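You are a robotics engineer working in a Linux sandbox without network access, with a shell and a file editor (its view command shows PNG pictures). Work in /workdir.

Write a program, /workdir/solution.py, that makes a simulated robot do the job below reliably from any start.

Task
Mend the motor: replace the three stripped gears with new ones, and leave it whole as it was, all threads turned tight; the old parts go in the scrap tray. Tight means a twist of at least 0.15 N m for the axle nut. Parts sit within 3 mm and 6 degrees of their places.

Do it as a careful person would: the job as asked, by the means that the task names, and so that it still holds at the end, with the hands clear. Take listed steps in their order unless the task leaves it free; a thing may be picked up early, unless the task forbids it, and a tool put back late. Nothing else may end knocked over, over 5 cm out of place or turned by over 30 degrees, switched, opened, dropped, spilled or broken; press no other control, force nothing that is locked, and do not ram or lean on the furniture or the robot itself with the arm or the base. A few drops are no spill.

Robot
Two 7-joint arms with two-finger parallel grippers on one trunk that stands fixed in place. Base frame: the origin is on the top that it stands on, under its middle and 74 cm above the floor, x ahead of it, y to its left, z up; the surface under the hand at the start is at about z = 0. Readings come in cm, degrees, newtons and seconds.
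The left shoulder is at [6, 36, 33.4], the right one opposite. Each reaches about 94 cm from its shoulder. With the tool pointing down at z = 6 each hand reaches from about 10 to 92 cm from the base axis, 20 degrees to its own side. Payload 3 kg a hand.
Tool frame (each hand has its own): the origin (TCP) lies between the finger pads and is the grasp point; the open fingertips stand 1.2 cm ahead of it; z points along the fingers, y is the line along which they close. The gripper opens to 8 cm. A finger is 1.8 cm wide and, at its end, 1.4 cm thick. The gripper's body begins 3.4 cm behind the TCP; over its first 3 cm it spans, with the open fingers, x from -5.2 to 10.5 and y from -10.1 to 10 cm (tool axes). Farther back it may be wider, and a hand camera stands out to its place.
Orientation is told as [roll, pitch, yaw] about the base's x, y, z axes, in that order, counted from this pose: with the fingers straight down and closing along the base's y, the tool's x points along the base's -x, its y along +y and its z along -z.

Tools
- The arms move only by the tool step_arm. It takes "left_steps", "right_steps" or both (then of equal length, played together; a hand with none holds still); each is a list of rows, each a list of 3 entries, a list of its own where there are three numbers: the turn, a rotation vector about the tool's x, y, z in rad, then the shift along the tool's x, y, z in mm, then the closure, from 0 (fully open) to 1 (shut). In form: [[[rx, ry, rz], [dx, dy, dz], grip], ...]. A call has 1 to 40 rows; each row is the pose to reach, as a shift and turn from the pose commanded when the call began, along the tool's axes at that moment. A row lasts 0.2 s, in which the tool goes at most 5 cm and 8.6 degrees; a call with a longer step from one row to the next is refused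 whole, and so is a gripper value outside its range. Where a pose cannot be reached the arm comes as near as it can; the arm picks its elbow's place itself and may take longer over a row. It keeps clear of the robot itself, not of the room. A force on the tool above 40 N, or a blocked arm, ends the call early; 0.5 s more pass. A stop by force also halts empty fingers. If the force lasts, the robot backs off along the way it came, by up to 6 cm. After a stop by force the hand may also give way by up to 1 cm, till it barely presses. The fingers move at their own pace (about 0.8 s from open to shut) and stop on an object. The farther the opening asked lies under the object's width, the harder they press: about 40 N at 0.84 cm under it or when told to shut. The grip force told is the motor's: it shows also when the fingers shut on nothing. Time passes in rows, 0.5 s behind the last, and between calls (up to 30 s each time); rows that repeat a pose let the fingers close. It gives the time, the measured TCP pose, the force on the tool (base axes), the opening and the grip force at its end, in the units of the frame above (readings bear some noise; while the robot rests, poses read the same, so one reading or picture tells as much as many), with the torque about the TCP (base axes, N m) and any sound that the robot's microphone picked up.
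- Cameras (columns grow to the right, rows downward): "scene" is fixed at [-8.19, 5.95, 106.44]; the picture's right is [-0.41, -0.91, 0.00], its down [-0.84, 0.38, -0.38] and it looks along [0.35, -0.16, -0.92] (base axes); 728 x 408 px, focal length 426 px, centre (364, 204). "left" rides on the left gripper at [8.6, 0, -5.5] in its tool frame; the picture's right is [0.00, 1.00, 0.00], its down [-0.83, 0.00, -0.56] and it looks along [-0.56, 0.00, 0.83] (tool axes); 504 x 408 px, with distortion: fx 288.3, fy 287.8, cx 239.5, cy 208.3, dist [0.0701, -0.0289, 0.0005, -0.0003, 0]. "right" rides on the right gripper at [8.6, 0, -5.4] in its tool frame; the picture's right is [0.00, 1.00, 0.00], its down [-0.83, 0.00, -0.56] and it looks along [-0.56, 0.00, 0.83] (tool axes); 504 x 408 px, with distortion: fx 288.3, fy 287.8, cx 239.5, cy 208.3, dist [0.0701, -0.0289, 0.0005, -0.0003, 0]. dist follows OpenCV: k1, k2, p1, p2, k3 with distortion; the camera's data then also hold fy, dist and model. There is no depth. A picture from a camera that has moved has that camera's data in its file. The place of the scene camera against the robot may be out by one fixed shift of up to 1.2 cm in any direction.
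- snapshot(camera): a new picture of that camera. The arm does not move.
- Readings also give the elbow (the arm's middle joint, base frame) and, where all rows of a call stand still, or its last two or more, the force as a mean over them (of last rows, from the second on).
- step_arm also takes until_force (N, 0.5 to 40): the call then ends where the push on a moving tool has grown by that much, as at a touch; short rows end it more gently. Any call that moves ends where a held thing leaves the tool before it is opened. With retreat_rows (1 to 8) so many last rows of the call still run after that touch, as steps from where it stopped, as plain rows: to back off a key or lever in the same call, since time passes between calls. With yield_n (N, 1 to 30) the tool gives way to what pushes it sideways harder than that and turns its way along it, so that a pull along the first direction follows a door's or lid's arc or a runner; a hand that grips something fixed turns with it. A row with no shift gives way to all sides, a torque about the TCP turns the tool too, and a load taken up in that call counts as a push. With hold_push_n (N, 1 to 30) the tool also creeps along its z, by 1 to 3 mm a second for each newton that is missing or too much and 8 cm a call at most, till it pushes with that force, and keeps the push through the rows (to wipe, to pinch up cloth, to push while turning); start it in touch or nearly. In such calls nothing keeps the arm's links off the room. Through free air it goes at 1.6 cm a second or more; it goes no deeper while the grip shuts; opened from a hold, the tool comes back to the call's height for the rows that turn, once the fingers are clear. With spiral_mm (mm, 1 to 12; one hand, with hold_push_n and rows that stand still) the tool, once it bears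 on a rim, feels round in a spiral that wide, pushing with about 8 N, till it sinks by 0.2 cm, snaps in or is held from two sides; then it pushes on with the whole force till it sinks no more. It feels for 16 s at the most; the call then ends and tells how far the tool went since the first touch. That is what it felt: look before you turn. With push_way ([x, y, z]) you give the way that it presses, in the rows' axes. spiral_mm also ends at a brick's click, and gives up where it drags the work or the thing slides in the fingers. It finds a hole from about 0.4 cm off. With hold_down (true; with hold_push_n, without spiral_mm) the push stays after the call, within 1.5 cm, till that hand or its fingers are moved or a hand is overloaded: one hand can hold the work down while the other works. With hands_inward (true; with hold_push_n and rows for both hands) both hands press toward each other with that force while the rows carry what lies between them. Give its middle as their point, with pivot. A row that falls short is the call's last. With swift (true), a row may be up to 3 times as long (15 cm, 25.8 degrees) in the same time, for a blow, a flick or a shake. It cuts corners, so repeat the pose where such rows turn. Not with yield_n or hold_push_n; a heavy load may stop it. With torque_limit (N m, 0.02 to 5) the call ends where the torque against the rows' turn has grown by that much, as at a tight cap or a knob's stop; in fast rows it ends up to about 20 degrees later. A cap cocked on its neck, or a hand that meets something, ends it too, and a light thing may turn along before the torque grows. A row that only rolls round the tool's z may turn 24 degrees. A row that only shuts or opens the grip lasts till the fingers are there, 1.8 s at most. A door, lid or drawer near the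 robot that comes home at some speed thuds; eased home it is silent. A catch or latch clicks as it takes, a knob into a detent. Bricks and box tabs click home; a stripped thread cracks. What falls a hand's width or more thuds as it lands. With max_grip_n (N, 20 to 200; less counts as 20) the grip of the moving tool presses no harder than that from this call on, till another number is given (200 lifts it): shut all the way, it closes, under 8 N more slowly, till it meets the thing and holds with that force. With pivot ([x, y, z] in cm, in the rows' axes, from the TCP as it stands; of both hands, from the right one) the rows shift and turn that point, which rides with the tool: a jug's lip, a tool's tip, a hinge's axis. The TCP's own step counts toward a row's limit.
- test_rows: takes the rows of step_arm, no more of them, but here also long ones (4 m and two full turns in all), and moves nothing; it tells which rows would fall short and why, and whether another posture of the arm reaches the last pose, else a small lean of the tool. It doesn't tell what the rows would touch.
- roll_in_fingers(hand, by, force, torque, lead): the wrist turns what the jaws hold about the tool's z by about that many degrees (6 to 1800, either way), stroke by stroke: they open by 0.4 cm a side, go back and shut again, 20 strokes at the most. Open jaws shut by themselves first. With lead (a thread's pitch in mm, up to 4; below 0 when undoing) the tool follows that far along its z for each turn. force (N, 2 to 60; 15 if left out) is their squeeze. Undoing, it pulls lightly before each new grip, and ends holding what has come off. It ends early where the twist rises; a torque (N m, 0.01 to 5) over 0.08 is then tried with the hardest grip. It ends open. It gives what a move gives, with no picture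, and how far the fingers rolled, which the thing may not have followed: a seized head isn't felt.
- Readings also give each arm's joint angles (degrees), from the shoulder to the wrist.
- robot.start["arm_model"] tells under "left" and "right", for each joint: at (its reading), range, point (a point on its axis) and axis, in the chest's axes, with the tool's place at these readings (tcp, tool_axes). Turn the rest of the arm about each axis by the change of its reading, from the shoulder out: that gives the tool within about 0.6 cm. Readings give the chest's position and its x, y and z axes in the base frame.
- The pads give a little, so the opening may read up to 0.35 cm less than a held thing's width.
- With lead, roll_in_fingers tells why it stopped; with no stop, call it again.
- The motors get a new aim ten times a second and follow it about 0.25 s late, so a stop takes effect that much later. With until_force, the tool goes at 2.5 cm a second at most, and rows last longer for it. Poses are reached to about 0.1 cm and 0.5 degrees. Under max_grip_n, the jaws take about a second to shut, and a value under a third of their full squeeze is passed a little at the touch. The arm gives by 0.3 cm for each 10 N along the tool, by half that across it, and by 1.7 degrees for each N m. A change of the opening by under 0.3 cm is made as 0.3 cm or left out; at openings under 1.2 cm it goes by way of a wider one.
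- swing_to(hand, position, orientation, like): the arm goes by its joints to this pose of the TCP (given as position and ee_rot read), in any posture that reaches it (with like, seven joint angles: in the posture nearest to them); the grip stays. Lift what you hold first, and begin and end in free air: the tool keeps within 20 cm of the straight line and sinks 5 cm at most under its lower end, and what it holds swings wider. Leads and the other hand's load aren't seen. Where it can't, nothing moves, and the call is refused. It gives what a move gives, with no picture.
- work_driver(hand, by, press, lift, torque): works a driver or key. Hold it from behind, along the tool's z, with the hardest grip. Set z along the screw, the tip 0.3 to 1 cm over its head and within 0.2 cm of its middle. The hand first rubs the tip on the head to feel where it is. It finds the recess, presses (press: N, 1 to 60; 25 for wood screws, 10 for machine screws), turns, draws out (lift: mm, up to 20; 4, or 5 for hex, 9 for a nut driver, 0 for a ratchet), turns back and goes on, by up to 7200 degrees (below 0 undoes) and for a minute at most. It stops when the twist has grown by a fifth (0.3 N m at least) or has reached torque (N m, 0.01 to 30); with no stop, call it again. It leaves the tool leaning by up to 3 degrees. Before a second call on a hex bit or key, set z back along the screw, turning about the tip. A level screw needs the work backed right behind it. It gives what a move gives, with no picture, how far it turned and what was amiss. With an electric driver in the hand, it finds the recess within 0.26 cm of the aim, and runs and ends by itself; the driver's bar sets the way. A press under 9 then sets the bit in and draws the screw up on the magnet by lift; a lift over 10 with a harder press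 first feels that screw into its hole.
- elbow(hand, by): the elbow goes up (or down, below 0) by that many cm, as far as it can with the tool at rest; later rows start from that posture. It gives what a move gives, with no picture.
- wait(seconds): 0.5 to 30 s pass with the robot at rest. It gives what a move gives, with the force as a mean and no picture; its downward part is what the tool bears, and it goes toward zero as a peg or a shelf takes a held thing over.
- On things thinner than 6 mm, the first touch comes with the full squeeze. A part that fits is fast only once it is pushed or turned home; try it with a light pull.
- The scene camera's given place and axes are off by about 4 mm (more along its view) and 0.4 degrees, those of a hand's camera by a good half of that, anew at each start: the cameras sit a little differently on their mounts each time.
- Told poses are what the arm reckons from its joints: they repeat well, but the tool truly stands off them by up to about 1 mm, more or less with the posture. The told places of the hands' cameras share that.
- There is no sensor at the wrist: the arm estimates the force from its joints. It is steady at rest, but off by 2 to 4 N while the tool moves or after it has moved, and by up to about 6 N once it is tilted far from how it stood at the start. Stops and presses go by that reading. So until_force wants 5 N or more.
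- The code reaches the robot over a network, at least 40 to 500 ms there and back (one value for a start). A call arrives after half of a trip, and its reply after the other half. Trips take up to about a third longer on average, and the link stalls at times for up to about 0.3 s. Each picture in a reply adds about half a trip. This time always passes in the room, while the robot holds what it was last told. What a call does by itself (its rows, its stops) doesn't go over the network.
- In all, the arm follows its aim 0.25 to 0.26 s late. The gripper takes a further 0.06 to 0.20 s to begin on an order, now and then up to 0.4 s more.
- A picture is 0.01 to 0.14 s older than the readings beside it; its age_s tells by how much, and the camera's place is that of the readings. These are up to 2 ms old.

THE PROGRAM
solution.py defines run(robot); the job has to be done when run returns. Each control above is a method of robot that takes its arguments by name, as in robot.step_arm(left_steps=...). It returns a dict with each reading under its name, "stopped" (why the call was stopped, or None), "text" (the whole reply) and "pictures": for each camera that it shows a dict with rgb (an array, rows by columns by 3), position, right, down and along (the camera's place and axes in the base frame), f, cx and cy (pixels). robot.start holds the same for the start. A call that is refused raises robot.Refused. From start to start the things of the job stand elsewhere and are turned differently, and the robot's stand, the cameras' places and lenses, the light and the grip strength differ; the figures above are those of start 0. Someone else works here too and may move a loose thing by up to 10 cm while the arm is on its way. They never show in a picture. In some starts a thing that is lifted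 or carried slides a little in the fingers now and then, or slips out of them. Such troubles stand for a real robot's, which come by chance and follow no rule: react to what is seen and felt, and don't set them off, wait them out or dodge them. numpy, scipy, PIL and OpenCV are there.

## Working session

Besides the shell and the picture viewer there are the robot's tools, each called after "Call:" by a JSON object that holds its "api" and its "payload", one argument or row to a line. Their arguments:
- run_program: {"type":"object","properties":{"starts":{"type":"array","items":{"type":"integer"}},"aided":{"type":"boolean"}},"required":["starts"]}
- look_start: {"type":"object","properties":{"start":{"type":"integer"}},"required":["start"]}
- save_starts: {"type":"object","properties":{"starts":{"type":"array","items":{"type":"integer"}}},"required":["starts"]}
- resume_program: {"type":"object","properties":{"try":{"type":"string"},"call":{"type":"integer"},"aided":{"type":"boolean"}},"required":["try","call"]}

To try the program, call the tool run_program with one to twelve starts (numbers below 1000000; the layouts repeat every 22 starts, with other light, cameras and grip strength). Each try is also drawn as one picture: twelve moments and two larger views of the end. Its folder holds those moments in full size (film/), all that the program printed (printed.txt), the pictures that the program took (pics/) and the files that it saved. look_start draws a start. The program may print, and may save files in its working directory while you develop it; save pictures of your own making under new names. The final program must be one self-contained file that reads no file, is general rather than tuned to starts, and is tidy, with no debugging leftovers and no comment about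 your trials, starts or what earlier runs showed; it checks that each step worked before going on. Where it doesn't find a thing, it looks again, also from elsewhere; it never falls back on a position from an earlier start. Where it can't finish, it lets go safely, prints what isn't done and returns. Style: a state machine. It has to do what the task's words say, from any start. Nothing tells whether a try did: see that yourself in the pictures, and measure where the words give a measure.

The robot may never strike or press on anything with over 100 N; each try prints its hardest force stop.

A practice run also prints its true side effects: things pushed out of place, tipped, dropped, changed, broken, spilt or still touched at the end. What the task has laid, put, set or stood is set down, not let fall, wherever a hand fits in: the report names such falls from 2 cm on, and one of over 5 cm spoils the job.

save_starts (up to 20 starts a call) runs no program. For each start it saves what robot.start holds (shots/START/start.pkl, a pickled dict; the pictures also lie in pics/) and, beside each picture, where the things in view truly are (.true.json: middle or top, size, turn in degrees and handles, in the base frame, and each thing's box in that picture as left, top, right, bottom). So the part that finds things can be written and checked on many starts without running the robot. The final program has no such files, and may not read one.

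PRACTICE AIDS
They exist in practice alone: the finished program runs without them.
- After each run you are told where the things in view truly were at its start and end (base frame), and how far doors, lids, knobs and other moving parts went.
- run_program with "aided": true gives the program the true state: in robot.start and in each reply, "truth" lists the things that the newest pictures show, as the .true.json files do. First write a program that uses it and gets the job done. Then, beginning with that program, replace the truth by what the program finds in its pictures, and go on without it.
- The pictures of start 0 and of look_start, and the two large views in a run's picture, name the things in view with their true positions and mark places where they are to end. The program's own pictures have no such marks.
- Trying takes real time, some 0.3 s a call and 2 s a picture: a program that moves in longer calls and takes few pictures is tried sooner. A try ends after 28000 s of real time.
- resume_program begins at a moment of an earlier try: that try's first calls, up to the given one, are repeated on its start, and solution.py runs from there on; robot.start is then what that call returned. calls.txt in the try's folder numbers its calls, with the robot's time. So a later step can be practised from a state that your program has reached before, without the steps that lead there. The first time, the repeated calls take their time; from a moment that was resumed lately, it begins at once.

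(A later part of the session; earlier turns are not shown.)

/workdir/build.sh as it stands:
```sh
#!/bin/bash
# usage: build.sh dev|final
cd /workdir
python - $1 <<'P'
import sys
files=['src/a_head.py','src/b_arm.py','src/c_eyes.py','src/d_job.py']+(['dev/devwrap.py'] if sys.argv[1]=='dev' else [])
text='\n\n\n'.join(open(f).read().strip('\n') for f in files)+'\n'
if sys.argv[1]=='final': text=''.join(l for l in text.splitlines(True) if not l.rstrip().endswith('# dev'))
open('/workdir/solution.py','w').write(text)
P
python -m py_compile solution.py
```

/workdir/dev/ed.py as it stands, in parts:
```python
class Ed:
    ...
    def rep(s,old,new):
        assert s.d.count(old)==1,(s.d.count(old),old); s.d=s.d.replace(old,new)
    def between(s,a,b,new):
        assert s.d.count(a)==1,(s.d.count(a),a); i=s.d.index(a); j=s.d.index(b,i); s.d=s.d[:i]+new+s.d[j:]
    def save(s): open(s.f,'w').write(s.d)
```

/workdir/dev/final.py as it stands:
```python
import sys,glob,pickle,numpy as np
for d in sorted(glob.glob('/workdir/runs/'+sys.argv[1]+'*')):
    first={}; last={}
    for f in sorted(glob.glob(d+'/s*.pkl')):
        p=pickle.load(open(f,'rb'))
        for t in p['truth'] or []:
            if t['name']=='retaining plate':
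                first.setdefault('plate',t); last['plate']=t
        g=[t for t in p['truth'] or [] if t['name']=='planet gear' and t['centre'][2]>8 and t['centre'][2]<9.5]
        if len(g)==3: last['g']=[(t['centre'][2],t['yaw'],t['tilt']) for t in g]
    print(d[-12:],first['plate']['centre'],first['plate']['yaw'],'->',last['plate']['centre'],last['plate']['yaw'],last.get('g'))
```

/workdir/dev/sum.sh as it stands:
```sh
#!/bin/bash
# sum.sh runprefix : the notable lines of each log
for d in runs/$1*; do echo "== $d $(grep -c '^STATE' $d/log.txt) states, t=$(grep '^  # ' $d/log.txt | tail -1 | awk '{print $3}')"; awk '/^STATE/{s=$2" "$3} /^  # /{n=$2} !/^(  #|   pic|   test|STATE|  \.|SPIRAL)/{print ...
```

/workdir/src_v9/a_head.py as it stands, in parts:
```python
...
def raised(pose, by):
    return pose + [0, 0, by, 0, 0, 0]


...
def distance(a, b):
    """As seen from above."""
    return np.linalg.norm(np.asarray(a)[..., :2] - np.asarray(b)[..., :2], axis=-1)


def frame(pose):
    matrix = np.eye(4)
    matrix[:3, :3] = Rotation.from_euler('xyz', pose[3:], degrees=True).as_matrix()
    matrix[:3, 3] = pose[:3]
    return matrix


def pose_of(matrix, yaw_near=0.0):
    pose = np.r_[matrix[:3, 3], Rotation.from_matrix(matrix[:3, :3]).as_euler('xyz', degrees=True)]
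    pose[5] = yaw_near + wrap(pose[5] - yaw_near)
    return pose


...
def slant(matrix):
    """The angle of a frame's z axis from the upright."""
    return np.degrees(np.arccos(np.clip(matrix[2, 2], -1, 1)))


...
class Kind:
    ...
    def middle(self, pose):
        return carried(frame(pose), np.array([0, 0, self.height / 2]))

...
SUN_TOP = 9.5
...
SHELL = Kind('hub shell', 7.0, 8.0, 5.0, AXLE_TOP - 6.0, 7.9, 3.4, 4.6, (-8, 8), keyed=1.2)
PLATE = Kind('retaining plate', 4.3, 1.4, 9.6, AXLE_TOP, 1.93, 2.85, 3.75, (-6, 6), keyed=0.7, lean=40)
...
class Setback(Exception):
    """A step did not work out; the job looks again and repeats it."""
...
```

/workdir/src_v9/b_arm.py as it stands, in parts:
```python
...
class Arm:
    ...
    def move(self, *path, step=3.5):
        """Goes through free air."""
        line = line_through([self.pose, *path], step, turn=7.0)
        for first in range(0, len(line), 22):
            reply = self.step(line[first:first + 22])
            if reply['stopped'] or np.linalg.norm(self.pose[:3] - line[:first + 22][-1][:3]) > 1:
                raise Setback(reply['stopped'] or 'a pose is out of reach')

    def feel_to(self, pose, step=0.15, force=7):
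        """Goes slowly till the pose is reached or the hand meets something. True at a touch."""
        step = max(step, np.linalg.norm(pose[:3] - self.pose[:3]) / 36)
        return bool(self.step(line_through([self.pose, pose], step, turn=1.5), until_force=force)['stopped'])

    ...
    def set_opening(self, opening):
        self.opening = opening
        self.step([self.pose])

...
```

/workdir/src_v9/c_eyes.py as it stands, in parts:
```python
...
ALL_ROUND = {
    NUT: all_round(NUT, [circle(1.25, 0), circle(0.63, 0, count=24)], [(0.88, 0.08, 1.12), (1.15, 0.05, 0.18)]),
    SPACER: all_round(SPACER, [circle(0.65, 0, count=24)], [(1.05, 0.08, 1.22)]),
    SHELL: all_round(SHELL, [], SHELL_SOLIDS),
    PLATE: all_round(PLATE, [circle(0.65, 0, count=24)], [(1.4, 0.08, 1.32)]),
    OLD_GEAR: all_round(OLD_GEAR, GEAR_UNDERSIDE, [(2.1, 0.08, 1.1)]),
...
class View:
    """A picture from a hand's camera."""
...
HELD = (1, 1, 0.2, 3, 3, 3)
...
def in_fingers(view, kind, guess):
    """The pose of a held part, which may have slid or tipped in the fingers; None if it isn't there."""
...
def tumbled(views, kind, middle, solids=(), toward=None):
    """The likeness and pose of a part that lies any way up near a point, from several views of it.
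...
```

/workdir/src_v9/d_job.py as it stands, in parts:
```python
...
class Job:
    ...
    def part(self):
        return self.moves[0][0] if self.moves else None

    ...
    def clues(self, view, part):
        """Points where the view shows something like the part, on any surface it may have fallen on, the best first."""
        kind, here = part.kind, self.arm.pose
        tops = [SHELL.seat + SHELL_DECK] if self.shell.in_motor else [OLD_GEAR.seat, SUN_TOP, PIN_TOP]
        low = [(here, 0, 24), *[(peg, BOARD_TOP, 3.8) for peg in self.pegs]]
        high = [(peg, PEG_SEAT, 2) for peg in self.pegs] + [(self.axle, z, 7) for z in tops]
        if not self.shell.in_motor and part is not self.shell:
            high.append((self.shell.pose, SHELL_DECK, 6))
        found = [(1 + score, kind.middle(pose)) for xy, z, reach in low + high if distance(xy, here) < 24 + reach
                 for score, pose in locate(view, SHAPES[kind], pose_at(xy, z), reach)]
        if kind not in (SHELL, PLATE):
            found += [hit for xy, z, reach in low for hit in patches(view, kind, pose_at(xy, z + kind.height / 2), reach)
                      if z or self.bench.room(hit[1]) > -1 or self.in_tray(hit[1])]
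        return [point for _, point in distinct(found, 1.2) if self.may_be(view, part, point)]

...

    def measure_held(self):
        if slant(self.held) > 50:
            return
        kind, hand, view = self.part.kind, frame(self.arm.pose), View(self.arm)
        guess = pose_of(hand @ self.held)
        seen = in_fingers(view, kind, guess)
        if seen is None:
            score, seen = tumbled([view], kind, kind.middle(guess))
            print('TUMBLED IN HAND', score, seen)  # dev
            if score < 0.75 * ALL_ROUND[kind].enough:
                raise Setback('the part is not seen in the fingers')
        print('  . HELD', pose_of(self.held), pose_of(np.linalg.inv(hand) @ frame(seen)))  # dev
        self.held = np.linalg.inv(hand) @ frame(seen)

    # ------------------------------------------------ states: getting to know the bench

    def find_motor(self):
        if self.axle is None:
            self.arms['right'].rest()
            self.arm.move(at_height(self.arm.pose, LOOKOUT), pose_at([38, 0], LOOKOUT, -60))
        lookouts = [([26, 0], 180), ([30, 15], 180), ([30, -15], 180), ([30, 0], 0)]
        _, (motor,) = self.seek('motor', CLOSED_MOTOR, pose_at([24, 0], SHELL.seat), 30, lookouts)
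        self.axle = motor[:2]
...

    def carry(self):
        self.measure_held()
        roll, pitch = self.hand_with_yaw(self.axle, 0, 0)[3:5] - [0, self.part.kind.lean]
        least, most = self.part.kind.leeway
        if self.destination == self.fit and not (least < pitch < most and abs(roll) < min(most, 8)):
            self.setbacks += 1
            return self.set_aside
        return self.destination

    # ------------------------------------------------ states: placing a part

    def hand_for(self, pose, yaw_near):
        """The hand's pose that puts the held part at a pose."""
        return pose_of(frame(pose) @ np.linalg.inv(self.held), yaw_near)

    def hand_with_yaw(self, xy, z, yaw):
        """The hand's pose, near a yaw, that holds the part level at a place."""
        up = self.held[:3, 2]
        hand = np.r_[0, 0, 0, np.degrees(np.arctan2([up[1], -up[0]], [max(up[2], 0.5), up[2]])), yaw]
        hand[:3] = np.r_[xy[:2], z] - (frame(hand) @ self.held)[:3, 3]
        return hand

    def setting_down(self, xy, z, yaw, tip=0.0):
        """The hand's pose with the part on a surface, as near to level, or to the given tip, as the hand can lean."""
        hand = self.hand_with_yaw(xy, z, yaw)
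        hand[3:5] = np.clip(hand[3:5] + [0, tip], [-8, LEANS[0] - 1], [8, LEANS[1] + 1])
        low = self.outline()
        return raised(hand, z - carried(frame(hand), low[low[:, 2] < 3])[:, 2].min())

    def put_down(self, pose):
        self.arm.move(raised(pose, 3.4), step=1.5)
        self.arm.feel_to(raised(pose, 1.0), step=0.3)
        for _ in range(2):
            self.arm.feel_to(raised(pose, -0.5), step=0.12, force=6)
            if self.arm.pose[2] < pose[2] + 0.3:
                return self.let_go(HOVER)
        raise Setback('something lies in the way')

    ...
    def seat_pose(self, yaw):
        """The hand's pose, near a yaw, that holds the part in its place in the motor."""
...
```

```bash
cd /workdir && python - <<'P'
import sys; sys.path.insert(0,'dev')
from ed import Ed
e=Ed('d_job.py')
e.between("    def measure_held(self):","    # ------------------------------------------------ states: getting to know",'''    def measure_held(self):
        """Finds how the part sits in the fingers. False if the picture does not show that."""
        if slant(self.held) > 50:
            return True
        kind, hand, view = self.part.kind, frame(self.arm.pose), View(self.arm)
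        guess = pose_of(hand @ self.held)
        seen = in_fingers(view, kind, guess)
        if seen is None:
            score, seen = tumbled([view], kind, kind.middle(guess))
            print('TUMBLED IN HAND', score, seen)  # dev
            if score < 0.75 * ALL_ROUND[kind].enough:
                return False
        print('  . HELD', pose_of(self.held), pose_of(np.linalg.inv(hand) @ frame(seen)))  # dev
        self.held = np.linalg.inv(hand) @ frame(seen)
        return True

''')
e.between("    def carry(self):","    # ------------------------------------------------ states: placing",'''    def carry(self):
        """A part that sits badly in the fingers is laid down and taken anew."""
        known = self.measure_held()
        roll, pitch = self.hand_with_yaw(self.axle, 0, 0)[3:5] - [0, self.part.kind.lean]
        least, most = self.part.kind.leeway
        if not known or self.destination == self.fit and not (least < pitch < most and abs(roll) < min(most, 8)):
            self.setbacks += 1
            return self.set_aside
        return self.destination

''')
e.rep('''    def put_down(self, pose):
        self.arm.move(raised(pose, 3.4), step=1.5)
        self.arm.feel_to(raised(pose, 1.0), step=0.3)
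        for _ in range(2):
            self.arm.feel_to(raised(pose, -0.5), step=0.12, force=6)
            if self.arm.pose[2] < pose[2] + 0.3:
''','''    def put_down(self, pose, slack=0.3):
        """Lowers the part till it touches, no more than the slack too early, and lets go."""
        self.arm.move(raised(pose, 3.4), step=1.5)
        self.arm.feel_to(raised(pose, 1.0), step=0.3)
        for _ in range(2):
            self.arm.feel_to(raised(pose, -0.5), step=0.12, force=6)
            if self.arm.pose[2] < pose[2] + slack:
''')
e.rep('''        self.measure_held()
        self.put_down(self.setting_down(spot, 0, yaw))
''','''        slack = 0.3 if self.measure_held() else 3
        self.put_down(self.setting_down(spot, 0, yaw), slack)
''')
e.rep('''        self.measure_held()
        goal = self.seat_pose(goal[5])
''','''        if not self.measure_held():
            raise Setback('the part is not seen in the fingers')
        goal = self.seat_pose(goal[5])
''')
e.rep('''        if kind not in (SHELL, PLATE):
            found += [hit for xy, z, reach in low''','''        if part.pin is not None and part.fallen and distance(part.pose, self.axle) < 6:
            found.append((1, np.r_[part.pose[:2], SUN_TOP]))
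        if kind not in (SHELL, PLATE):
            found += [hit for xy, z, reach in low''')
e.rep('''        """Points where the view shows something like the part, on any surface it may have fallen on, the best first."""''','''        """Points where the view shows something like the part, on any surface it may have fallen on, the best first.
        A gear that has slipped over the motor may also lean on a pin right there."""''')
e.save()
P
./build.sh dev; grep -n "search\|^  # 16[0-9]" runs/040_start275/calls.txt | head; sed -n 158,168p runs/040_start275/calls.txt | cut -c1-150; ls dev/e*.py; tail -30 dev/e8.py
```

```text
158 431.7 s step_arm
159 433.3 s step_arm
160 433.4 s snapshot
161 436.2 s snapshot
162 436.4 s test_rows
163 436.9 s step_arm
164 437.0 s snapshot
165 438.3 s step_arm
166 438.4 s test_rows
167 439.5 s step_arm
168 440.9 s elbow
dev/e1.py
dev/e2.py
dev/e3.py
dev/e4.py
dev/e5.py
dev/e6.py
dev/e7.py
dev/e8.py
dev/ed.py
dev/explore1.py
from ed import Ed
e=Ed('d_job.py')
e.between("    def may_rest(self","    def sightings(self",'''    def in_the_open(self, kind, point):
        """Whether nothing but bare table is near a part at that point."""
        return min(gap(point) for gap in [self.bench.room, *self.obstacles()]) > kind.radius + 0.5

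    def may_rest(self, kind, pose):
        """Whether a part at that pose is neither inside something nor in the air."""
        middle, lowest = kind.middle(pose), kind.lowest(pose)
        inside = kind not in (SHELL, PLATE) and min(gap(middle) for gap in self.obstacles()) < 0.25
        return lowest > -0.6 and not inside and not (lowest > 0.7 and self.in_the_open(kind, middle))

''')
e.between("        on_bare_table = self.bench.room(middle)","            pose = pose_at(middle, max","""        alone = self.in_the_open(kind, middle)
        if (score < ALL_ROUND[kind].enough * (0.7 if alone else 1) or not self.may_rest(kind, pose)
                or not all(self.may_be(view, part, middle) for view in views)):
            return None
        if slant(frame(pose)) < (30 if alone else 12 if kind is NUT else 5):
""")
e.rep("pose = pose_at(middle, max(0.0, middle[2] - kind.height / 2), pose[5])","pose = pose_at(middle, 0.0 if alone else max(0.0, middle[2] - kind.height / 2), pose[5])")
e.rep("(3 if self.bench.room(point) > 2 else 1)","(3 if self.in_the_open(part.kind, point) else 1)")
e.save()
```

```bash
cd /workdir && python - <<'P'
import sys; sys.path.insert(0,'dev')
from ed import Ed
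e=Ed('d_job.py')
e.rep('''        if seen is None:
            score, seen = tumbled([view], kind, kind.middle(guess))
''','''        if seen is None:
            self.arm.set_opening(0)     # notices if the fingers are empty by now
            score, seen = tumbled([view], kind, kind.middle(guess))
''')
e.save()
P
./build.sh dev
```

```text
(no output)
```

Call:
{"api": "run_program", "payload": {
  "starts": [281,275,285,286,287,288,289,290,291,292,293,294],
  "aided": true
}}

```text
start 281: the program ran to its end; ended at 1102 s after 454 calls; force stops 0; side effects: none; picture: runs/041_start281/film.png
truly, at the start (base frame, cm): planet gear middle [22.8, -24.4, 2.9], turned -84.0 degrees; planet gear middle [23.6, -31.8, 2.9], turned -53.0 degrees; planet gear middle [24.4, -39.3, 2.9], turned -22.0 degrees; hub shell middle [15.0, -8.0, 9.0], turned -90.0 degrees; axle nut middle [15.0, -8.0, 14.9], turned -90.0 degrees; mot scrap top [18.6, 15.3, 0.4], turned -96.0 degrees; hub motor leaflet middle [45.2, -6.9, 13.3], turned -87.0 degrees; gear board middle [23.6, -31.8, 1.5], turned -84.0 degrees; yellow lead middle [38.2, -57.6, 0.3]; green lead middle [30.3, -57.5, 0.3]; white lead middle [45.9, -56.0, 0.3]
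truly, at the end (base frame, cm): hub shell middle [15.0, -8.0, 9.0], turned -90.0 degrees; axle nut middle [15.0, -8.0, 14.9], turned -110.0 degrees; stripped gear middle [17.8, 8.2, 1.0], turned -90.0 degrees; stripped gear middle [18.3, 13.0, 1.0], turned -74.0 degrees; stripped gear middle [19.2, 20.6, 1.0], turned -80.0 degrees; mot scrap top [18.6, 15.3, 0.4], turned -96.0 degrees; scrap tray middle [18.6, 15.3, 1.5], turned -96.0 degrees; hub motor core middle [15.0, -8.0, 8.0], turned -90.0 degrees; hub motor leaflet middle [45.2, -6.9, 13.3], turned -87.0 degrees
AGAIN spacer [ 0.04 -0.08 -0.05  0.1   0.09 -0.2 ]
The motor is mended.

start 275: the program ran to its end; ended at 934 s after 391 calls; force stops 0; side effects: none; picture: runs/041_start275/film.png
truly, at the start (base frame, cm): planet gear middle [23.5, -13.9, 2.9], turned -90.0 degrees; planet gear middle [23.5, -21.4, 2.9], turned -59.0 degrees; planet gear middle [23.6, -28.9, 2.9], turned -28.0 degrees; hub shell middle [15.0, 2.0, 9.0], turned -90.0 degrees; axle nut middle [15.0, 2.0, 14.9], turned -90.0 degrees; mot scrap top [25.9, 27.8, 0.4], turned -91.0 degrees; hub motor leaflet middle [45.6, 1.9, 13.3], turned -85.0 degrees
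truly, at the end (base frame, cm): hub shell middle [15.0, 2.0, 9.0], turned -90.0 degrees; axle nut middle [15.0, 2.0, 14.9], turned 72.0 degrees; stripped gear middle [29.1, 30.0, 1.0], turned 0.0 degrees; stripped gear middle [25.6, 20.6, 1.0], turned -91.0 degrees; stripped gear middle [23.5, 30.5, 1.0], turned -20.0 degrees; mot scrap top [25.9, 27.8, 0.4], turned -91.0 degrees; scrap tray middle [25.9, 27.8, 1.5], turned -91.0 degrees; hub motor core middle [15.0, 2.0, 8.0], turned -90.0 degrees; hub motor leaflet middle [45.6, 1.9, 13.3], turned -85.0 degrees; yellow t-shirt middle [33.1, 54.1, 3.5], its own corners (two of the hem, then the upper outer ends) [[27.1, 51.7, 0.1], [32.2, 56.4, 0.1], [43.9, 53.1, 0.1], [35.6, 50.2, 0.1]], the middle of its top edge [34.7, 51.9, 7.6], 17% lying open
CAUGHT spacer [-0.01 -0.    0.99 -0.09 -0.05 -0.2 ]
The motor is mended.

start 285: the program ran to its end; ended at 1034 s after 365 calls; force stops 0; side effects: none; picture: runs/041_start285/film.png
truly, at the start (base frame, cm): planet gear middle [25.6, -28.9, 2.9], turned -45.0 degrees; hub shell middle [15.0, -8.0, 9.0], turned -90.0 degrees; axle spacer middle [15.0, -8.0, 13.6], turned -90.0 degrees; axle nut middle [15.0, -8.0, 14.9], turned -90.0 degrees; mot scrap top [24.0, 13.7, 0.4], turned -80.0 degrees; hub motor leaflet middle [43.9, -4.6, 13.3], turned -89.0 degrees; white lead middle [45.9, -56.0, 0.3]
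truly, at the end (base frame, cm): hub shell middle [15.0, -8.0, 9.0], turned -90.0 degrees; axle spacer middle [15.0, -8.0, 13.6], turned -56.0 degrees; axle nut middle [15.0, -8.0, 14.9], turned -108.0 degrees; stripped gear middle [26.8, 11.8, 1.0], turned 0.0 degrees; stripped gear middle [25.6, 6.7, 1.0], turned -75.0 degrees; stripped gear middle [23.7, 16.2, 1.0], turned -35.0 degrees; mot scrap top [24.0, 13.7, 0.4], turned -80.0 degrees; scrap tray middle [24.0, 13.7, 1.5], turned -80.0 degrees; hub motor leaflet middle [43.9, -4.6, 13.3], turned -89.0 degrees; hub motor core middle [15.0, -8.0, 8.0], turned -90.0 degrees; yellow t-shirt middle [33.1, 44.1, 3.5], its own corners (two of the hem, then the upper outer ends) [[27.1, 41.7, 0.1], [32.2, 46.4, 0.1], [43.9, 43.1, 0.1], [35.5, 40.3, 0.1]], the middle of its top edge [34.7, 41.9, 7.6], 17% lying open
SPIRAL new gear [-0.01  0.02 -0.13  0.21  0.    0.18]
The motor is mended.

start 286: the program ran to its end; ended at 1050 s after 367 calls; force stops 0; side effects: none; picture: runs/041_start286/film.png
truly, at the start (base frame, cm): planet gear middle [25.6, -20.7, 2.9], turned -96.0 degrees; planet gear middle [24.8, -28.2, 2.9], turned -65.0 degrees; planet gear middle [24.0, -35.6, 2.9], turned -34.0 degrees; hub shell middle [15.0, -8.0, 9.0], turned -90.0 degrees; axle spacer middle [15.0, -8.0, 13.6], turned -90.0 degrees; axle nut middle [15.0, -8.0, 14.9], turned -90.0 degrees; mot scrap top [23.6, 16.8, 0.4], turned -75.0 degrees; hub motor leaflet middle [44.0, -8.0, 13.3], turned -90.0 degrees; yellow lead middle [38.2, -57.6, 0.3]; green lead middle [30.3, -57.5, 0.3]; white lead middle [45.9, -56.0, 0.3]; gear board middle [24.8, -28.2, 1.5], turned -96.0 degrees; white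 plug middle [43.9, -65.6, 0.6], turned 0.0 degrees; yellow plug middle [36.1, -67.1, 0.6], turned 0.0 degrees
truly, at the end (base frame, cm): hub shell middle [15.0, -8.0, 9.0], turned -90.0 degrees; axle spacer middle [15.0, -8.0, 13.6], turned -105.0 degrees; axle nut middle [15.0, -8.0, 14.9], turned -50.0 degrees; stripped gear middle [24.8, 12.4, 1.0], turned -90.0 degrees; stripped gear middle [23.0, 19.0, 1.0], turned -15.0 degrees; stripped gear middle [24.7, 12.5, 2.2], turned -80.0 degrees; mot scrap top [23.6, 16.8, 0.4], turned -75.0 degrees; scrap tray middle [23.6, 16.8, 1.5], turned -75.0 degrees; hub motor core middle [15.0, -8.0, 8.0], turned -90.0 degrees; hub motor leaflet middle [44.0, -8.0, 13.3], turned -90.0 degrees; yellow t-shirt middle [33.1, 44.1, 3.5], its own corners (two of the hem, then the upper outer ends) [[27.1, 41.7, 0.1], [32.2, 46.4, 0.1], [43.9, 43.1, 0.1], [35.5, 40.3, 0.1]], the middle of its top edge [34.7, 41.9, 7.6], 17% lying open; gear board middle [24.8, -28.2, 1.5], turned -96.0 degrees
AGAIN spacer [ 0.02 -0.05 -0.1  -0.3   0.1  -0.1 ]
The motor is mended.

start 287: the program ran to its end; ended at 959 s after 367 calls; force stops 0; side effects: none; picture: runs/041_start287/film.png
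truly, at the start (base frame, cm): planet gear middle [27.3, -22.9, 2.9], turned -106.0 degrees; planet gear middle [25.2, -30.1, 2.9], turned -75.0 degrees; planet gear middle [23.1, -37.3, 2.9], turned -44.0 degrees; hub shell middle [15.0, -8.0, 9.0], turned -90.0 degrees; axle spacer middle [15.0, -8.0, 13.6], turned -90.0 degrees; axle nut middle [15.0, -8.0, 14.9], turned -90.0 degrees; hub motor leaflet middle [44.4, -8.1, 13.3], turned -88.0 degrees; yellow lead middle [38.2, -57.6, 0.3]; white lead middle [45.9, -56.0, 0.3]; white plug middle [43.9, -65.6, 0.6], turned 0.0 degrees; yellow plug middle [40.1, -67.1, 0.6], turned 0.0 degrees; yellow plug middle [36.1, -67.1, 0.6], turned 0.0 degrees; green lead middle [30.3, -57.5, 0.3]; green plug middle [32.3, -67.1, 0.6], turned 0.0 degrees; white plug middle [47.9, -65.6, 0.6], turned 0.0 degrees; green plug middle [28.3, -67.1, 0.6], turned 0.0 degrees
truly, at the end (base frame, cm): hub shell middle [15.0, -8.0, 9.0], turned -90.0 degrees; axle spacer middle [15.0, -8.0, 13.6], turned -105.0 degrees; axle nut middle [15.0, -8.0, 14.9], turned -50.0 degrees; stripped gear middle [23.0, 10.1, 1.0], turned -180.0 degrees; stripped gear middle [20.9, 5.7, 1.0], turned -89.0 degrees; stripped gear middle [21.5, 15.0, 1.0], turned -65.0 degrees; mot scrap top [21.4, 12.5, 0.4], turned -94.0 degrees; scrap tray middle [21.4, 12.5, 1.5], turned -94.0 degrees; hub motor core middle [15.0, -8.0, 8.0], turned -90.0 degrees; hub motor leaflet middle [44.4, -8.1, 13.3], turned -88.0 degrees
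AGAIN spacer [ 0.03 -0.05 -0.11  0.1  -0.01  0.3 ]
The motor is mended.

start 288: the program ran to its end; ended at 900 s after 368 calls; force stops 0; side effects: none; picture: runs/041_start288/film.png
truly, at the start (base frame, cm): planet gear middle [23.8, -20.5, 2.9], turned -95.0 degrees; planet gear middle [23.2, -28.0, 2.9], turned -64.0 degrees; planet gear middle [22.5, -35.5, 2.9], turned -33.0 degrees; hub shell middle [15.0, -8.0, 9.0], turned -90.0 degrees; axle nut middle [15.0, -8.0, 14.9], turned -90.0 degrees; mot scrap top [22.0, 15.1, 0.4], turned -82.0 degrees; hub motor leaflet middle [44.2, -6.6, 13.3], turned -94.0 degrees; gear board middle [23.2, -28.0, 1.5], turned -95.0 degrees; green lead middle [30.3, -57.5, 0.3]; yellow lead middle [38.2, -57.6, 0.3]; white lead middle [45.9, -56.0, 0.3]; blue lead middle [22.6, -57.6, 0.3]
truly, at the end (base frame, cm): hub shell middle [15.0, -8.0, 9.0], turned -90.0 degrees; axle nut middle [15.0, -8.0, 14.9], turned -110.0 degrees; stripped gear middle [22.6, 10.4, 1.0], turned -105.0 degrees; stripped gear middle [21.8, 15.1, 1.0], turned -75.0 degrees; stripped gear middle [24.1, 19.9, 1.0], turned 25.0 degrees; mot scrap top [22.0, 15.1, 0.4], turned -82.0 degrees; scrap tray middle [22.0, 15.1, 1.5], turned -82.0 degrees; hub motor core middle [15.0, -8.0, 8.0], turned -90.0 degrees; hub motor leaflet middle [44.2, -6.6, 13.3], turned -94.0 degrees; gear board middle [23.2, -28.0, 1.5], turned -95.0 degrees
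MOVED axle nut [38.   23.96 -0.    0.    0.   -4.93] [ 37.98  23.98  -0.     0.     0.   -18.87]
The motor is mended.

start 289: the program ran to its end; ended at 1039 s after 396 calls; force stops 0; side effects: none; picture: runs/041_start289/film.png
truly, at the start (base frame, cm): planet gear middle [21.3, -15.4, 2.9], turned -92.0 degrees; planet gear middle [21.0, -22.9, 2.9], turned -61.0 degrees; planet gear middle [20.8, -30.3, 2.9], turned -30.0 degrees; hub shell middle [15.0, 2.0, 9.0], turned -90.0 degrees; axle spacer middle [15.0, 2.0, 13.6], turned -90.0 degrees; axle nut middle [15.0, 2.0, 14.9], turned -90.0 degrees; hub motor leaflet middle [44.1, 2.6, 13.3], turned -75.0 degrees
truly, at the end (base frame, cm): hub shell middle [15.0, 2.0, 9.0], turned -90.0 degrees; axle spacer middle [15.0, 2.0, 13.6], turned -48.0 degrees; axle nut middle [15.0, 2.0, 14.9], turned 74.0 degrees; stripped gear middle [19.4, 23.1, 1.0], turned -90.0 degrees; stripped gear middle [23.1, 29.1, 1.0], turned 0.0 degrees; stripped gear middle [19.2, 23.8, 2.2], turned -65.0 degrees; mot scrap top [19.9, 27.4, 0.4], turned -97.0 degrees; scrap tray middle [19.9, 27.4, 1.5], turned -97.0 degrees; hub motor core middle [15.0, 2.0, 8.0], turned -90.0 degrees; hub motor leaflet middle [44.1, 2.6, 13.3], turned -75.0 degrees; yellow t-shirt middle [33.1, 54.1, 3.5], its own corners (two of the hem, then the upper outer ends) [[27.1, 51.7, 0.1], [32.2, 56.4, 0.1], [43.9, 53.1, 0.1], [35.6, 50.2, 0.1]], the middle of its top edge [34.7, 51.9, 7.6], 17% lying open
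AGAIN spacer [-0.01 -0.   -0.12 -0.1   0.3   0.2 ]
The motor is mended.

start 290: the program ran to its end; ended at 1146 s after 492 calls; force stops 2, the hardest at 42 N; side effects: none; picture: runs/041_start290/film.png
truly, at the start (base frame, cm): planet gear middle [23.6, -14.4, 2.9], turned -95.0 degrees; planet gear middle [22.9, -21.8, 2.9], turned -64.0 degrees; planet gear middle [22.2, -29.3, 2.9], turned -33.0 degrees; hub shell middle [15.0, 2.0, 9.0], turned -90.0 degrees; axle nut middle [15.0, 2.0, 14.9], turned -90.0 degrees; mot scrap top [24.6, 22.5, 0.4], turned -101.0 degrees; hub motor leaflet middle [44.0, 2.0, 13.3], turned -90.0 degrees; white lead middle [45.9, -46.0, 0.3]; gear board middle [22.9, -21.8, 1.5], turned -95.0 degrees
truly, at the end (base frame, cm): hub shell middle [15.0, 2.0, 9.0], turned -90.0 degrees; axle nut middle [15.0, 2.0, 14.9], turned 68.0 degrees; stripped gear middle [27.3, 19.8, 1.0], turned -15.0 degrees; stripped gear middle [22.2, 20.8, 1.0], turned -15.0 degrees; stripped gear middle [23.3, 16.0, 1.0], turned -95.0 degrees; mot scrap top [24.6, 22.5, 0.4], turned -101.0 degrees; hub motor core middle [15.0, 2.0, 8.0], turned -90.0 degrees; scrap tray middle [24.6, 22.5, 1.5], turned -101.0 degrees; hub motor leaflet middle [44.0, 2.0, 13.3], turned -90.0 degrees; gear board middle [22.8, -21.8, 1.5], turned -95.0 degrees
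SPIRAL new gear [ 0.02  0.03 -0.16  0.2   0.09 -0.15]
The motor is mended.

start 291: the program ran to its end; ended at 888 s after 365 calls; force stops 0; side effects: none; picture: runs/041_start291/film.png
truly, at the start (base frame, cm): planet gear middle [27.3, -24.5, 2.9], turned -103.0 degrees; planet gear middle [25.7, -31.8, 2.9], turned -72.0 degrees; planet gear middle [24.0, -39.1, 2.9], turned -41.0 degrees; hub shell middle [15.0, -8.0, 9.0], turned -90.0 degrees; axle spacer middle [15.0, -8.0, 13.6], turned -90.0 degrees; axle nut middle [15.0, -8.0, 14.9], turned -90.0 degrees; hub motor leaflet middle [45.1, -6.3, 13.3], turned -85.0 degrees; yellow lead middle [38.2, -57.6, 0.3]; green lead middle [30.3, -57.5, 0.3]; white lead middle [45.9, -56.0, 0.3]; gear board middle [25.7, -31.8, 1.5], turned -103.0 degrees; white plug middle [43.9, -65.6, 0.6], turned 0.0 degrees; yellow plug middle [36.1, -67.1, 0.6], turned 0.0 degrees; yellow plug middle [40.1, -67.1, 0.6], turned 0.0 degrees; green plug middle [32.3, -67.1, 0.6], turned 0.0 degrees; green plug middle [28.3, -67.1, 0.6], turned 0.0 degrees
truly, at the end (base frame, cm): hub shell middle [15.0, -8.0, 9.0], turned -90.0 degrees; axle spacer middle [15.0, -8.0, 13.6], turned -77.0 degrees; axle nut middle [15.0, -8.0, 14.9], turned -50.0 degrees; stripped gear middle [23.4, 10.5, 1.0], turned -89.0 degrees; stripped gear middle [26.4, 17.4, 1.0], turned 0.0 degrees; stripped gear middle [20.9, 17.4, 1.0], turned -5.0 degrees; mot scrap top [23.1, 17.3, 0.4], turned -88.0 degrees; scrap tray middle [23.1, 17.3, 1.5], turned -88.0 degrees; hub motor core middle [15.0, -8.0, 8.0], turned -90.0 degrees; hub motor leaflet middle [45.1, -6.3, 13.3], turned -85.0 degrees
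SPIRAL new gear [ 0.08  0.04 -0.16  0.01 -0.11 -0.09]
The motor is mended.

start 292: the program ran to its end; ended at 915 s after 367 calls; force stops 0; side effects: none; picture: runs/041_start292/film.png
truly, at the start (base frame, cm): planet gear middle [24.9, -26.1, 2.9], turned -82.0 degrees; planet gear middle [26.0, -33.6, 2.9], turned -51.0 degrees; planet gear middle [27.0, -41.0, 2.9], turned -20.0 degrees; hub shell middle [15.0, -8.0, 9.0], turned -90.0 degrees; axle nut middle [15.0, -8.0, 14.9], turned -90.0 degrees; hub motor leaflet middle [44.4, -8.2, 13.3], turned -90.0 degrees; green lead middle [30.3, -57.5, 0.3]; yellow lead middle [38.2, -57.6, 0.3]; white lead middle [45.9, -56.0, 0.3]; blue lead middle [22.6, -57.6, 0.3]; green plug middle [32.3, -67.1, 0.6], turned 0.0 degrees; yellow plug middle [36.1, -67.1, 0.6], turned 0.0 degrees; green plug middle [28.3, -67.1, 0.6], turned 0.0 degrees; yellow plug middle [40.1, -67.1, 0.6], turned 0.0 degrees; white plug middle [43.9, -65.6, 0.6], turned 0.0 degrees; gear board middle [26.0, -33.6, 1.5], turned -82.0 degrees
truly, at the end (base frame, cm): hub shell middle [15.0, -8.0, 9.0], turned -90.0 degrees; stripped gear middle [18.5, 11.6, 1.0], turned -105.0 degrees; stripped gear middle [21.0, 20.2, 1.0], turned -45.0 degrees; stripped gear middle [22.5, 14.9, 1.0], turned -5.0 degrees; mot scrap top [20.5, 17.9, 0.4], turned -106.0 degrees; scrap tray middle [20.5, 17.9, 1.5], turned -106.0 degrees; hub motor core middle [15.0, -8.0, 8.0], turned -90.0 degrees; hub motor leaflet middle [44.4, -8.2, 13.3], turned -90.0 degrees; yellow t-shirt middle [33.1, 44.1, 3.5], its own corners (two of the hem, then the upper outer ends) [[27.1, 41.7, 0.1], [32.2, 46.4, 0.1], [43.9, 43.1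, 0.1], [35.5, 40.3, 0.1]], the middle of its top edge [34.7, 41.9, 7.6], 17% lying open
SPIRAL spacer [-0.03  0.03 -0.04 -0.   -0.2   0.  ]
The motor is mended.

start 293: the program ran to its end; ended at 960 s after 370 calls; force stops 0; side effects: none; picture: runs/041_start293/film.png
truly, at the start (base frame, cm): planet gear middle [27.0, -22.8, 2.9], turned -100.0 degrees; planet gear middle [25.7, -30.2, 2.9], turned -69.0 degrees; planet gear middle [24.4, -37.6, 2.9], turned -38.0 degrees; hub shell middle [15.0, -8.0, 9.0], turned -90.0 degrees; axle nut middle [15.0, -8.0, 14.9], turned -90.0 degrees; mot scrap top [18.2, 17.6, 0.4], turned -115.0 degrees; hub motor leaflet middle [43.8, -6.0, 13.3], turned -91.0 degrees; gear board middle [25.7, -30.2, 1.5], turned -100.0 degrees; green lead middle [30.3, -57.5, 0.3]; blue lead middle [22.6, -57.6, 0.3]; yellow lead middle [38.2, -57.6, 0.3]; white lead middle [45.9, -56.0, 0.3]; green plug middle [28.3, -67.1, 0.6], turned 0.0 degrees; green plug middle [32.3, -67.1, 0.6], turned 0.0 degrees; blue plug middle [24.5, -67.1, 0.6], turned 0.0 degrees; yellow plug middle [36.1, -67.1, 0.6], turned 0.0 degrees
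truly, at the end (base frame, cm): hub shell middle [15.0, -8.0, 9.0], turned -90.0 degrees; axle nut middle [15.0, -8.0, 14.9], turned -111.0 degrees; stripped gear middle [20.2, 14.2, 1.0], turned -31.0 degrees; stripped gear middle [15.7, 16.4, 1.0], turned -45.0 degrees; stripped gear middle [15.4, 11.8, 1.0], turned -110.0 degrees; mot scrap top [18.2, 17.6, 0.4], turned -115.0 degrees; scrap tray middle [18.2, 17.6, 1.5], turned -115.0 degrees; hub motor core middle [15.0, -8.0, 8.0], turned -90.0 degrees; hub motor leaflet middle [43.8, -6.0, 13.3], turned -91.0 degrees; yellow t-shirt middle [33.1, 44.1, 3.5], its own corners (two of the hem, then the upper outer ends) [[27.1, 41.7, 0.1], [32.2, 46.4, 0.1], [43.9, 43.1, 0.1], [35.5, 40.3, 0.1]], the middle of its top edge [34.7, 41.9, 7.6], 17% lying open
AGAIN retaining plate [ 0.04  0.01 -0.11 -0.2  -0.   -0.27]
The motor is mended.

start 294: the program ran to its end; ended at 975 s after 361 calls; force stops 0; side effects: none; picture: runs/041_start294/film.png
truly, at the start (base frame, cm): planet gear middle [22.4, -14.7, 2.9], turned -88.0 degrees; planet gear middle [22.7, -22.2, 2.9], turned -57.0 degrees; planet gear middle [23.0, -29.7, 2.9], turned -26.0 degrees; hub shell middle [15.0, 2.0, 9.0], turned -90.0 degrees; axle nut middle [15.0, 2.0, 14.9], turned -90.0 degrees; mot scrap top [24.4, 27.1, 0.4], turned -101.0 degrees; hub motor leaflet middle [45.4, 4.9, 13.3], turned -91.0 degrees; white lead middle [45.9, -46.0, 0.3]
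truly, at the end (base frame, cm): hub shell middle [15.0, 2.0, 9.0], turned -90.0 degrees; axle nut middle [15.0, 2.0, 14.9], turned 72.0 degrees; stripped gear middle [25.4, 24.5, 1.0], turned -16.0 degrees; stripped gear middle [23.3, 21.1, 1.0], turned -107.0 degrees; stripped gear middle [28.0, 31.1, 1.0], turned -5.0 degrees; mot scrap top [24.4, 27.1, 0.4], turned -101.0 degrees; scrap tray middle [24.4, 27.1, 1.5], turned -101.0 degrees; hub motor core middle [15.0, 2.0, 8.0], turned -90.0 degrees; hub motor leaflet middle [45.4, 4.9, 13.3], turned -91.0 degrees; yellow t-shirt middle [33.1, 54.1, 3.5], its own corners (two of the hem, then the upper outer ends) [[27.1, 51.7, 0.1], [32.2, 56.4, 0.1], [43.9, 53.1, 0.1], [35.5, 50.3, 0.1]], the middle of its top edge [34.7, 51.9, 7.6], 17% lying open
CAUGHT spacer [ 0.   -0.06  0.96 -0.1  -0.21 -0.1 ]
The motor is mended.
```

```bash
cd /workdir; rm -rf src_v9; cp -r src src_v9; dev/sum.sh 041 170 | grep -v "AGAIN\|real seconds\|is mended"; python dev/final.py 041
```

```text
== runs/041_start275 118 states, t=934.0
  [149 scrap stripped] scrap: something lies in the way
  [329 reach_for_loose_part spacer] MOVED spacer [57.99 48.07 -0.   -0.   -0.   -0.  ] [60.07 47.36  0.   -0.   -0.   -0.  ]
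  [334 reach_for_loose_part spacer] MOVED spacer [60.07 47.36  0.   -0.   -0.   -0.  ] [66.54 45.31  0.   -0.    0.    0.  ]
  [352 fit spacer] TUMBLED IN HAND 0.8088846243863104 [15.07  1.95 17.73 -0.18 -0.02  0.01]
  [356 fit spacer] CAUGHT spacer [-0.01 -0.    0.99 -0.09 -0.05 -0.2 ]
== runs/041_start281 131 states, t=1101.6
  [246 lift new] lift: the part has left the fingers
  [264 search new] FOUND [ 24.5  -39.53   2.34  12.85   2.76 178.46]
  [277 carry new] TUMBLED IN HAND 0.24436299378294918 [ 23.43 -38.06   6.68  16.3   -0.22  52.62]
  [278 fit new] fit: no way leads there
  [282 recover new] recover: the arm does not get clear of the table
  [294 fit new] fit: the bore does not find its post
  [299 carry new] TUMBLED IN HAND 0.23358600140563407 [ 16.52  -6.16  18.87  37.12  -5.62 143.91]
  [302 set_aside new] ROLLED OVER [  98.3  -27.8 -117.3  128.3  -19.5   26.9  -37.9]
  [327 search new] FOUND [62.95 52.26  0.    0.    0.   17.28]
== runs/041_start285 113 states, t=1034.2
== runs/041_start286 113 states, t=1050.1
== runs/041_start287 113 states, t=958.9
  [310 fit hub] CAUGHT hub shell [-0.01  0.04  0.56 -0.   -0.11 -0.22]
== runs/041_start288 114 states, t=899.6
  [338 reach_for_loose_part axle] MOVED axle nut [38.   23.96 -0.    0.    0.   -4.93] [ 37.98  23.98  -0.     0.     0.   -18.87]
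== runs/041_start289 125 states, t=1039.1
  [115 lift retaining] lift: the part has left the fingers
  [121 search retaining] FOUND in motor [ 14.99   1.99   9.55  -0.01  -0.01 -60.13]
== runs/041_start290 139 states, t=1146.1
  [225 fit new] fit: the part has left the fingers
  [238 search new] FOUND [ 20.52 -25.42   1.74   0.     0.    17.73]
  [238 reach_for_loose_part new] LEANT
  [241 reach_for_loose_part new] reach_for_loose_part: stopped in row 17 (left hand): the arm was blocked; the commanded pose is now the measured one
  [241 recover new] LEANT
  [244 recover new] LEANT
  [245 recover new] recover: the arm does not get clear of the table
  [245 search new] HARD elbow [' trunk or arm so far: 34 N']
  [245 search new] LEANT
  [247 search new] LEANT
  [260 search new] FOUND [ 20.38 -25.51   1.57   0.     0.   124.34]
  [278 set_aside new] ROLLED OVER [-108.2   31.3   94.9  128.7  -89.3   33.6 -103.4]
  [279 set_aside new] HARD swing_to [' trunk or arm so far: 34 N', ' the hardest at 42 N']
  [282 set_aside new] set_aside: the elbow rolls over on the way
  [284 recover new] recover: the part has left the fingers
  [303 search new] FOUND [  67.75   69.46    0.      0.      0.   -108.71]
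  [318 set_aside new] set_aside: the part has left the fingers
  [337 search new] FOUND [63.05 59.86  0.    0.    0.   16.01]
== runs/041_start291 113 states, t=887.7
== runs/041_start292 114 states, t=914.9
  [313 reach_for_loose_part spacer] MOVED spacer [53.93 29.85 -0.   -0.   -0.   -0.  ] [58.58 27.52 -0.    0.    0.    0.  ]
== runs/041_start293 113 states, t=959.8
== runs/041_start294 113 states, t=975.1
  [301 fit hub] CAUGHT hub shell [-0.01  0.03  2.93  0.01 -0.01  0.02]
  [325 fit spacer] CAUGHT spacer [ 0.   -0.06  0.96 -0.1  -0.21 -0.1 ]
041_start275 [14.2, 2.0, 10.3] -90.0 -> [14.2, 2.0, 10.3] -90.0 [(8.9, -167.0, 0), (8.9, 7.0, 0), (8.9, 153.0, 0)]
041_start281 [14.2, -8.0, 10.3] -90.0 -> [14.2, -8.0, 10.3] -90.0 [(8.9, -154.0, 0), (8.9, 21.0, 0), (8.9, -74.0, 0)]
041_start285 [14.2, -8.0, 10.3] -90.0 -> [14.2, -8.0, 10.3] -90.0 [(8.9, -6.0, 0), (8.9, 20.0, 0), (8.9, 166.0, 0)]
041_start286 [14.2, -8.0, 10.3] -90.0 -> [14.1, -8.0, 10.3] -90.0 [(8.9, -33.0, 0), (8.9, -6.0, 0), (8.9, 167.0, 0)]
041_start287 [14.1, -8.0, 10.3] -90.0 -> [14.2, -8.0, 10.3] -90.0 [(8.9, -153.0, 0), (8.9, -6.0, 0), (8.9, 167.0, 0)]
041_start288 [14.2, -8.0, 10.3] -90.0 -> [14.2, -8.0, 10.3] -90.0 [(8.9, -34.0, 0), (8.9, 7.0, 0), (8.9, 167.0, 0)]
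041_start289 [14.2, 2.0, 10.3] -90.0 -> [14.2, 2.0, 10.3] -90.0 [(8.9, -154.0, 0), (8.9, -7.0, 0), (8.9, 166.0, 0)]
041_start290 [14.1, 2.0, 10.3] -90.0 -> [14.1, 2.0, 10.3] -90.0 [(8.9, -167.0, 0), (8.9, 47.0, 180), (8.9, 153.0, 0)]
041_start291 [14.1, -8.0, 10.3] -90.0 -> [14.2, -8.0, 10.3] -90.0 [(8.9, 179.0, 0), (8.9, 7.0, 0), (8.9, 180.0, 0)]
041_start292 [14.1, -8.0, 10.3] -90.0 -> [14.2, -8.0, 10.3] -90.0 [(8.9, -141.0, 0), (8.9, 19.0, 0), (8.9, 180.0, 0)]
041_start293 [14.2, -8.0, 10.3] -90.0 -> [14.1, -8.0, 10.3] -90.0 [(8.9, -140.0, 0), (8.9, -6.0, 0), (8.9, 180.0, 0)]
041_start294 [14.1, 2.0, 10.3] -90.0 -> [14.1, 2.0, 10.3] -90.0 [(8.9, -167.0, 0), (8.9, 7.0, 0), (8.9, 153.0, 0)]
```

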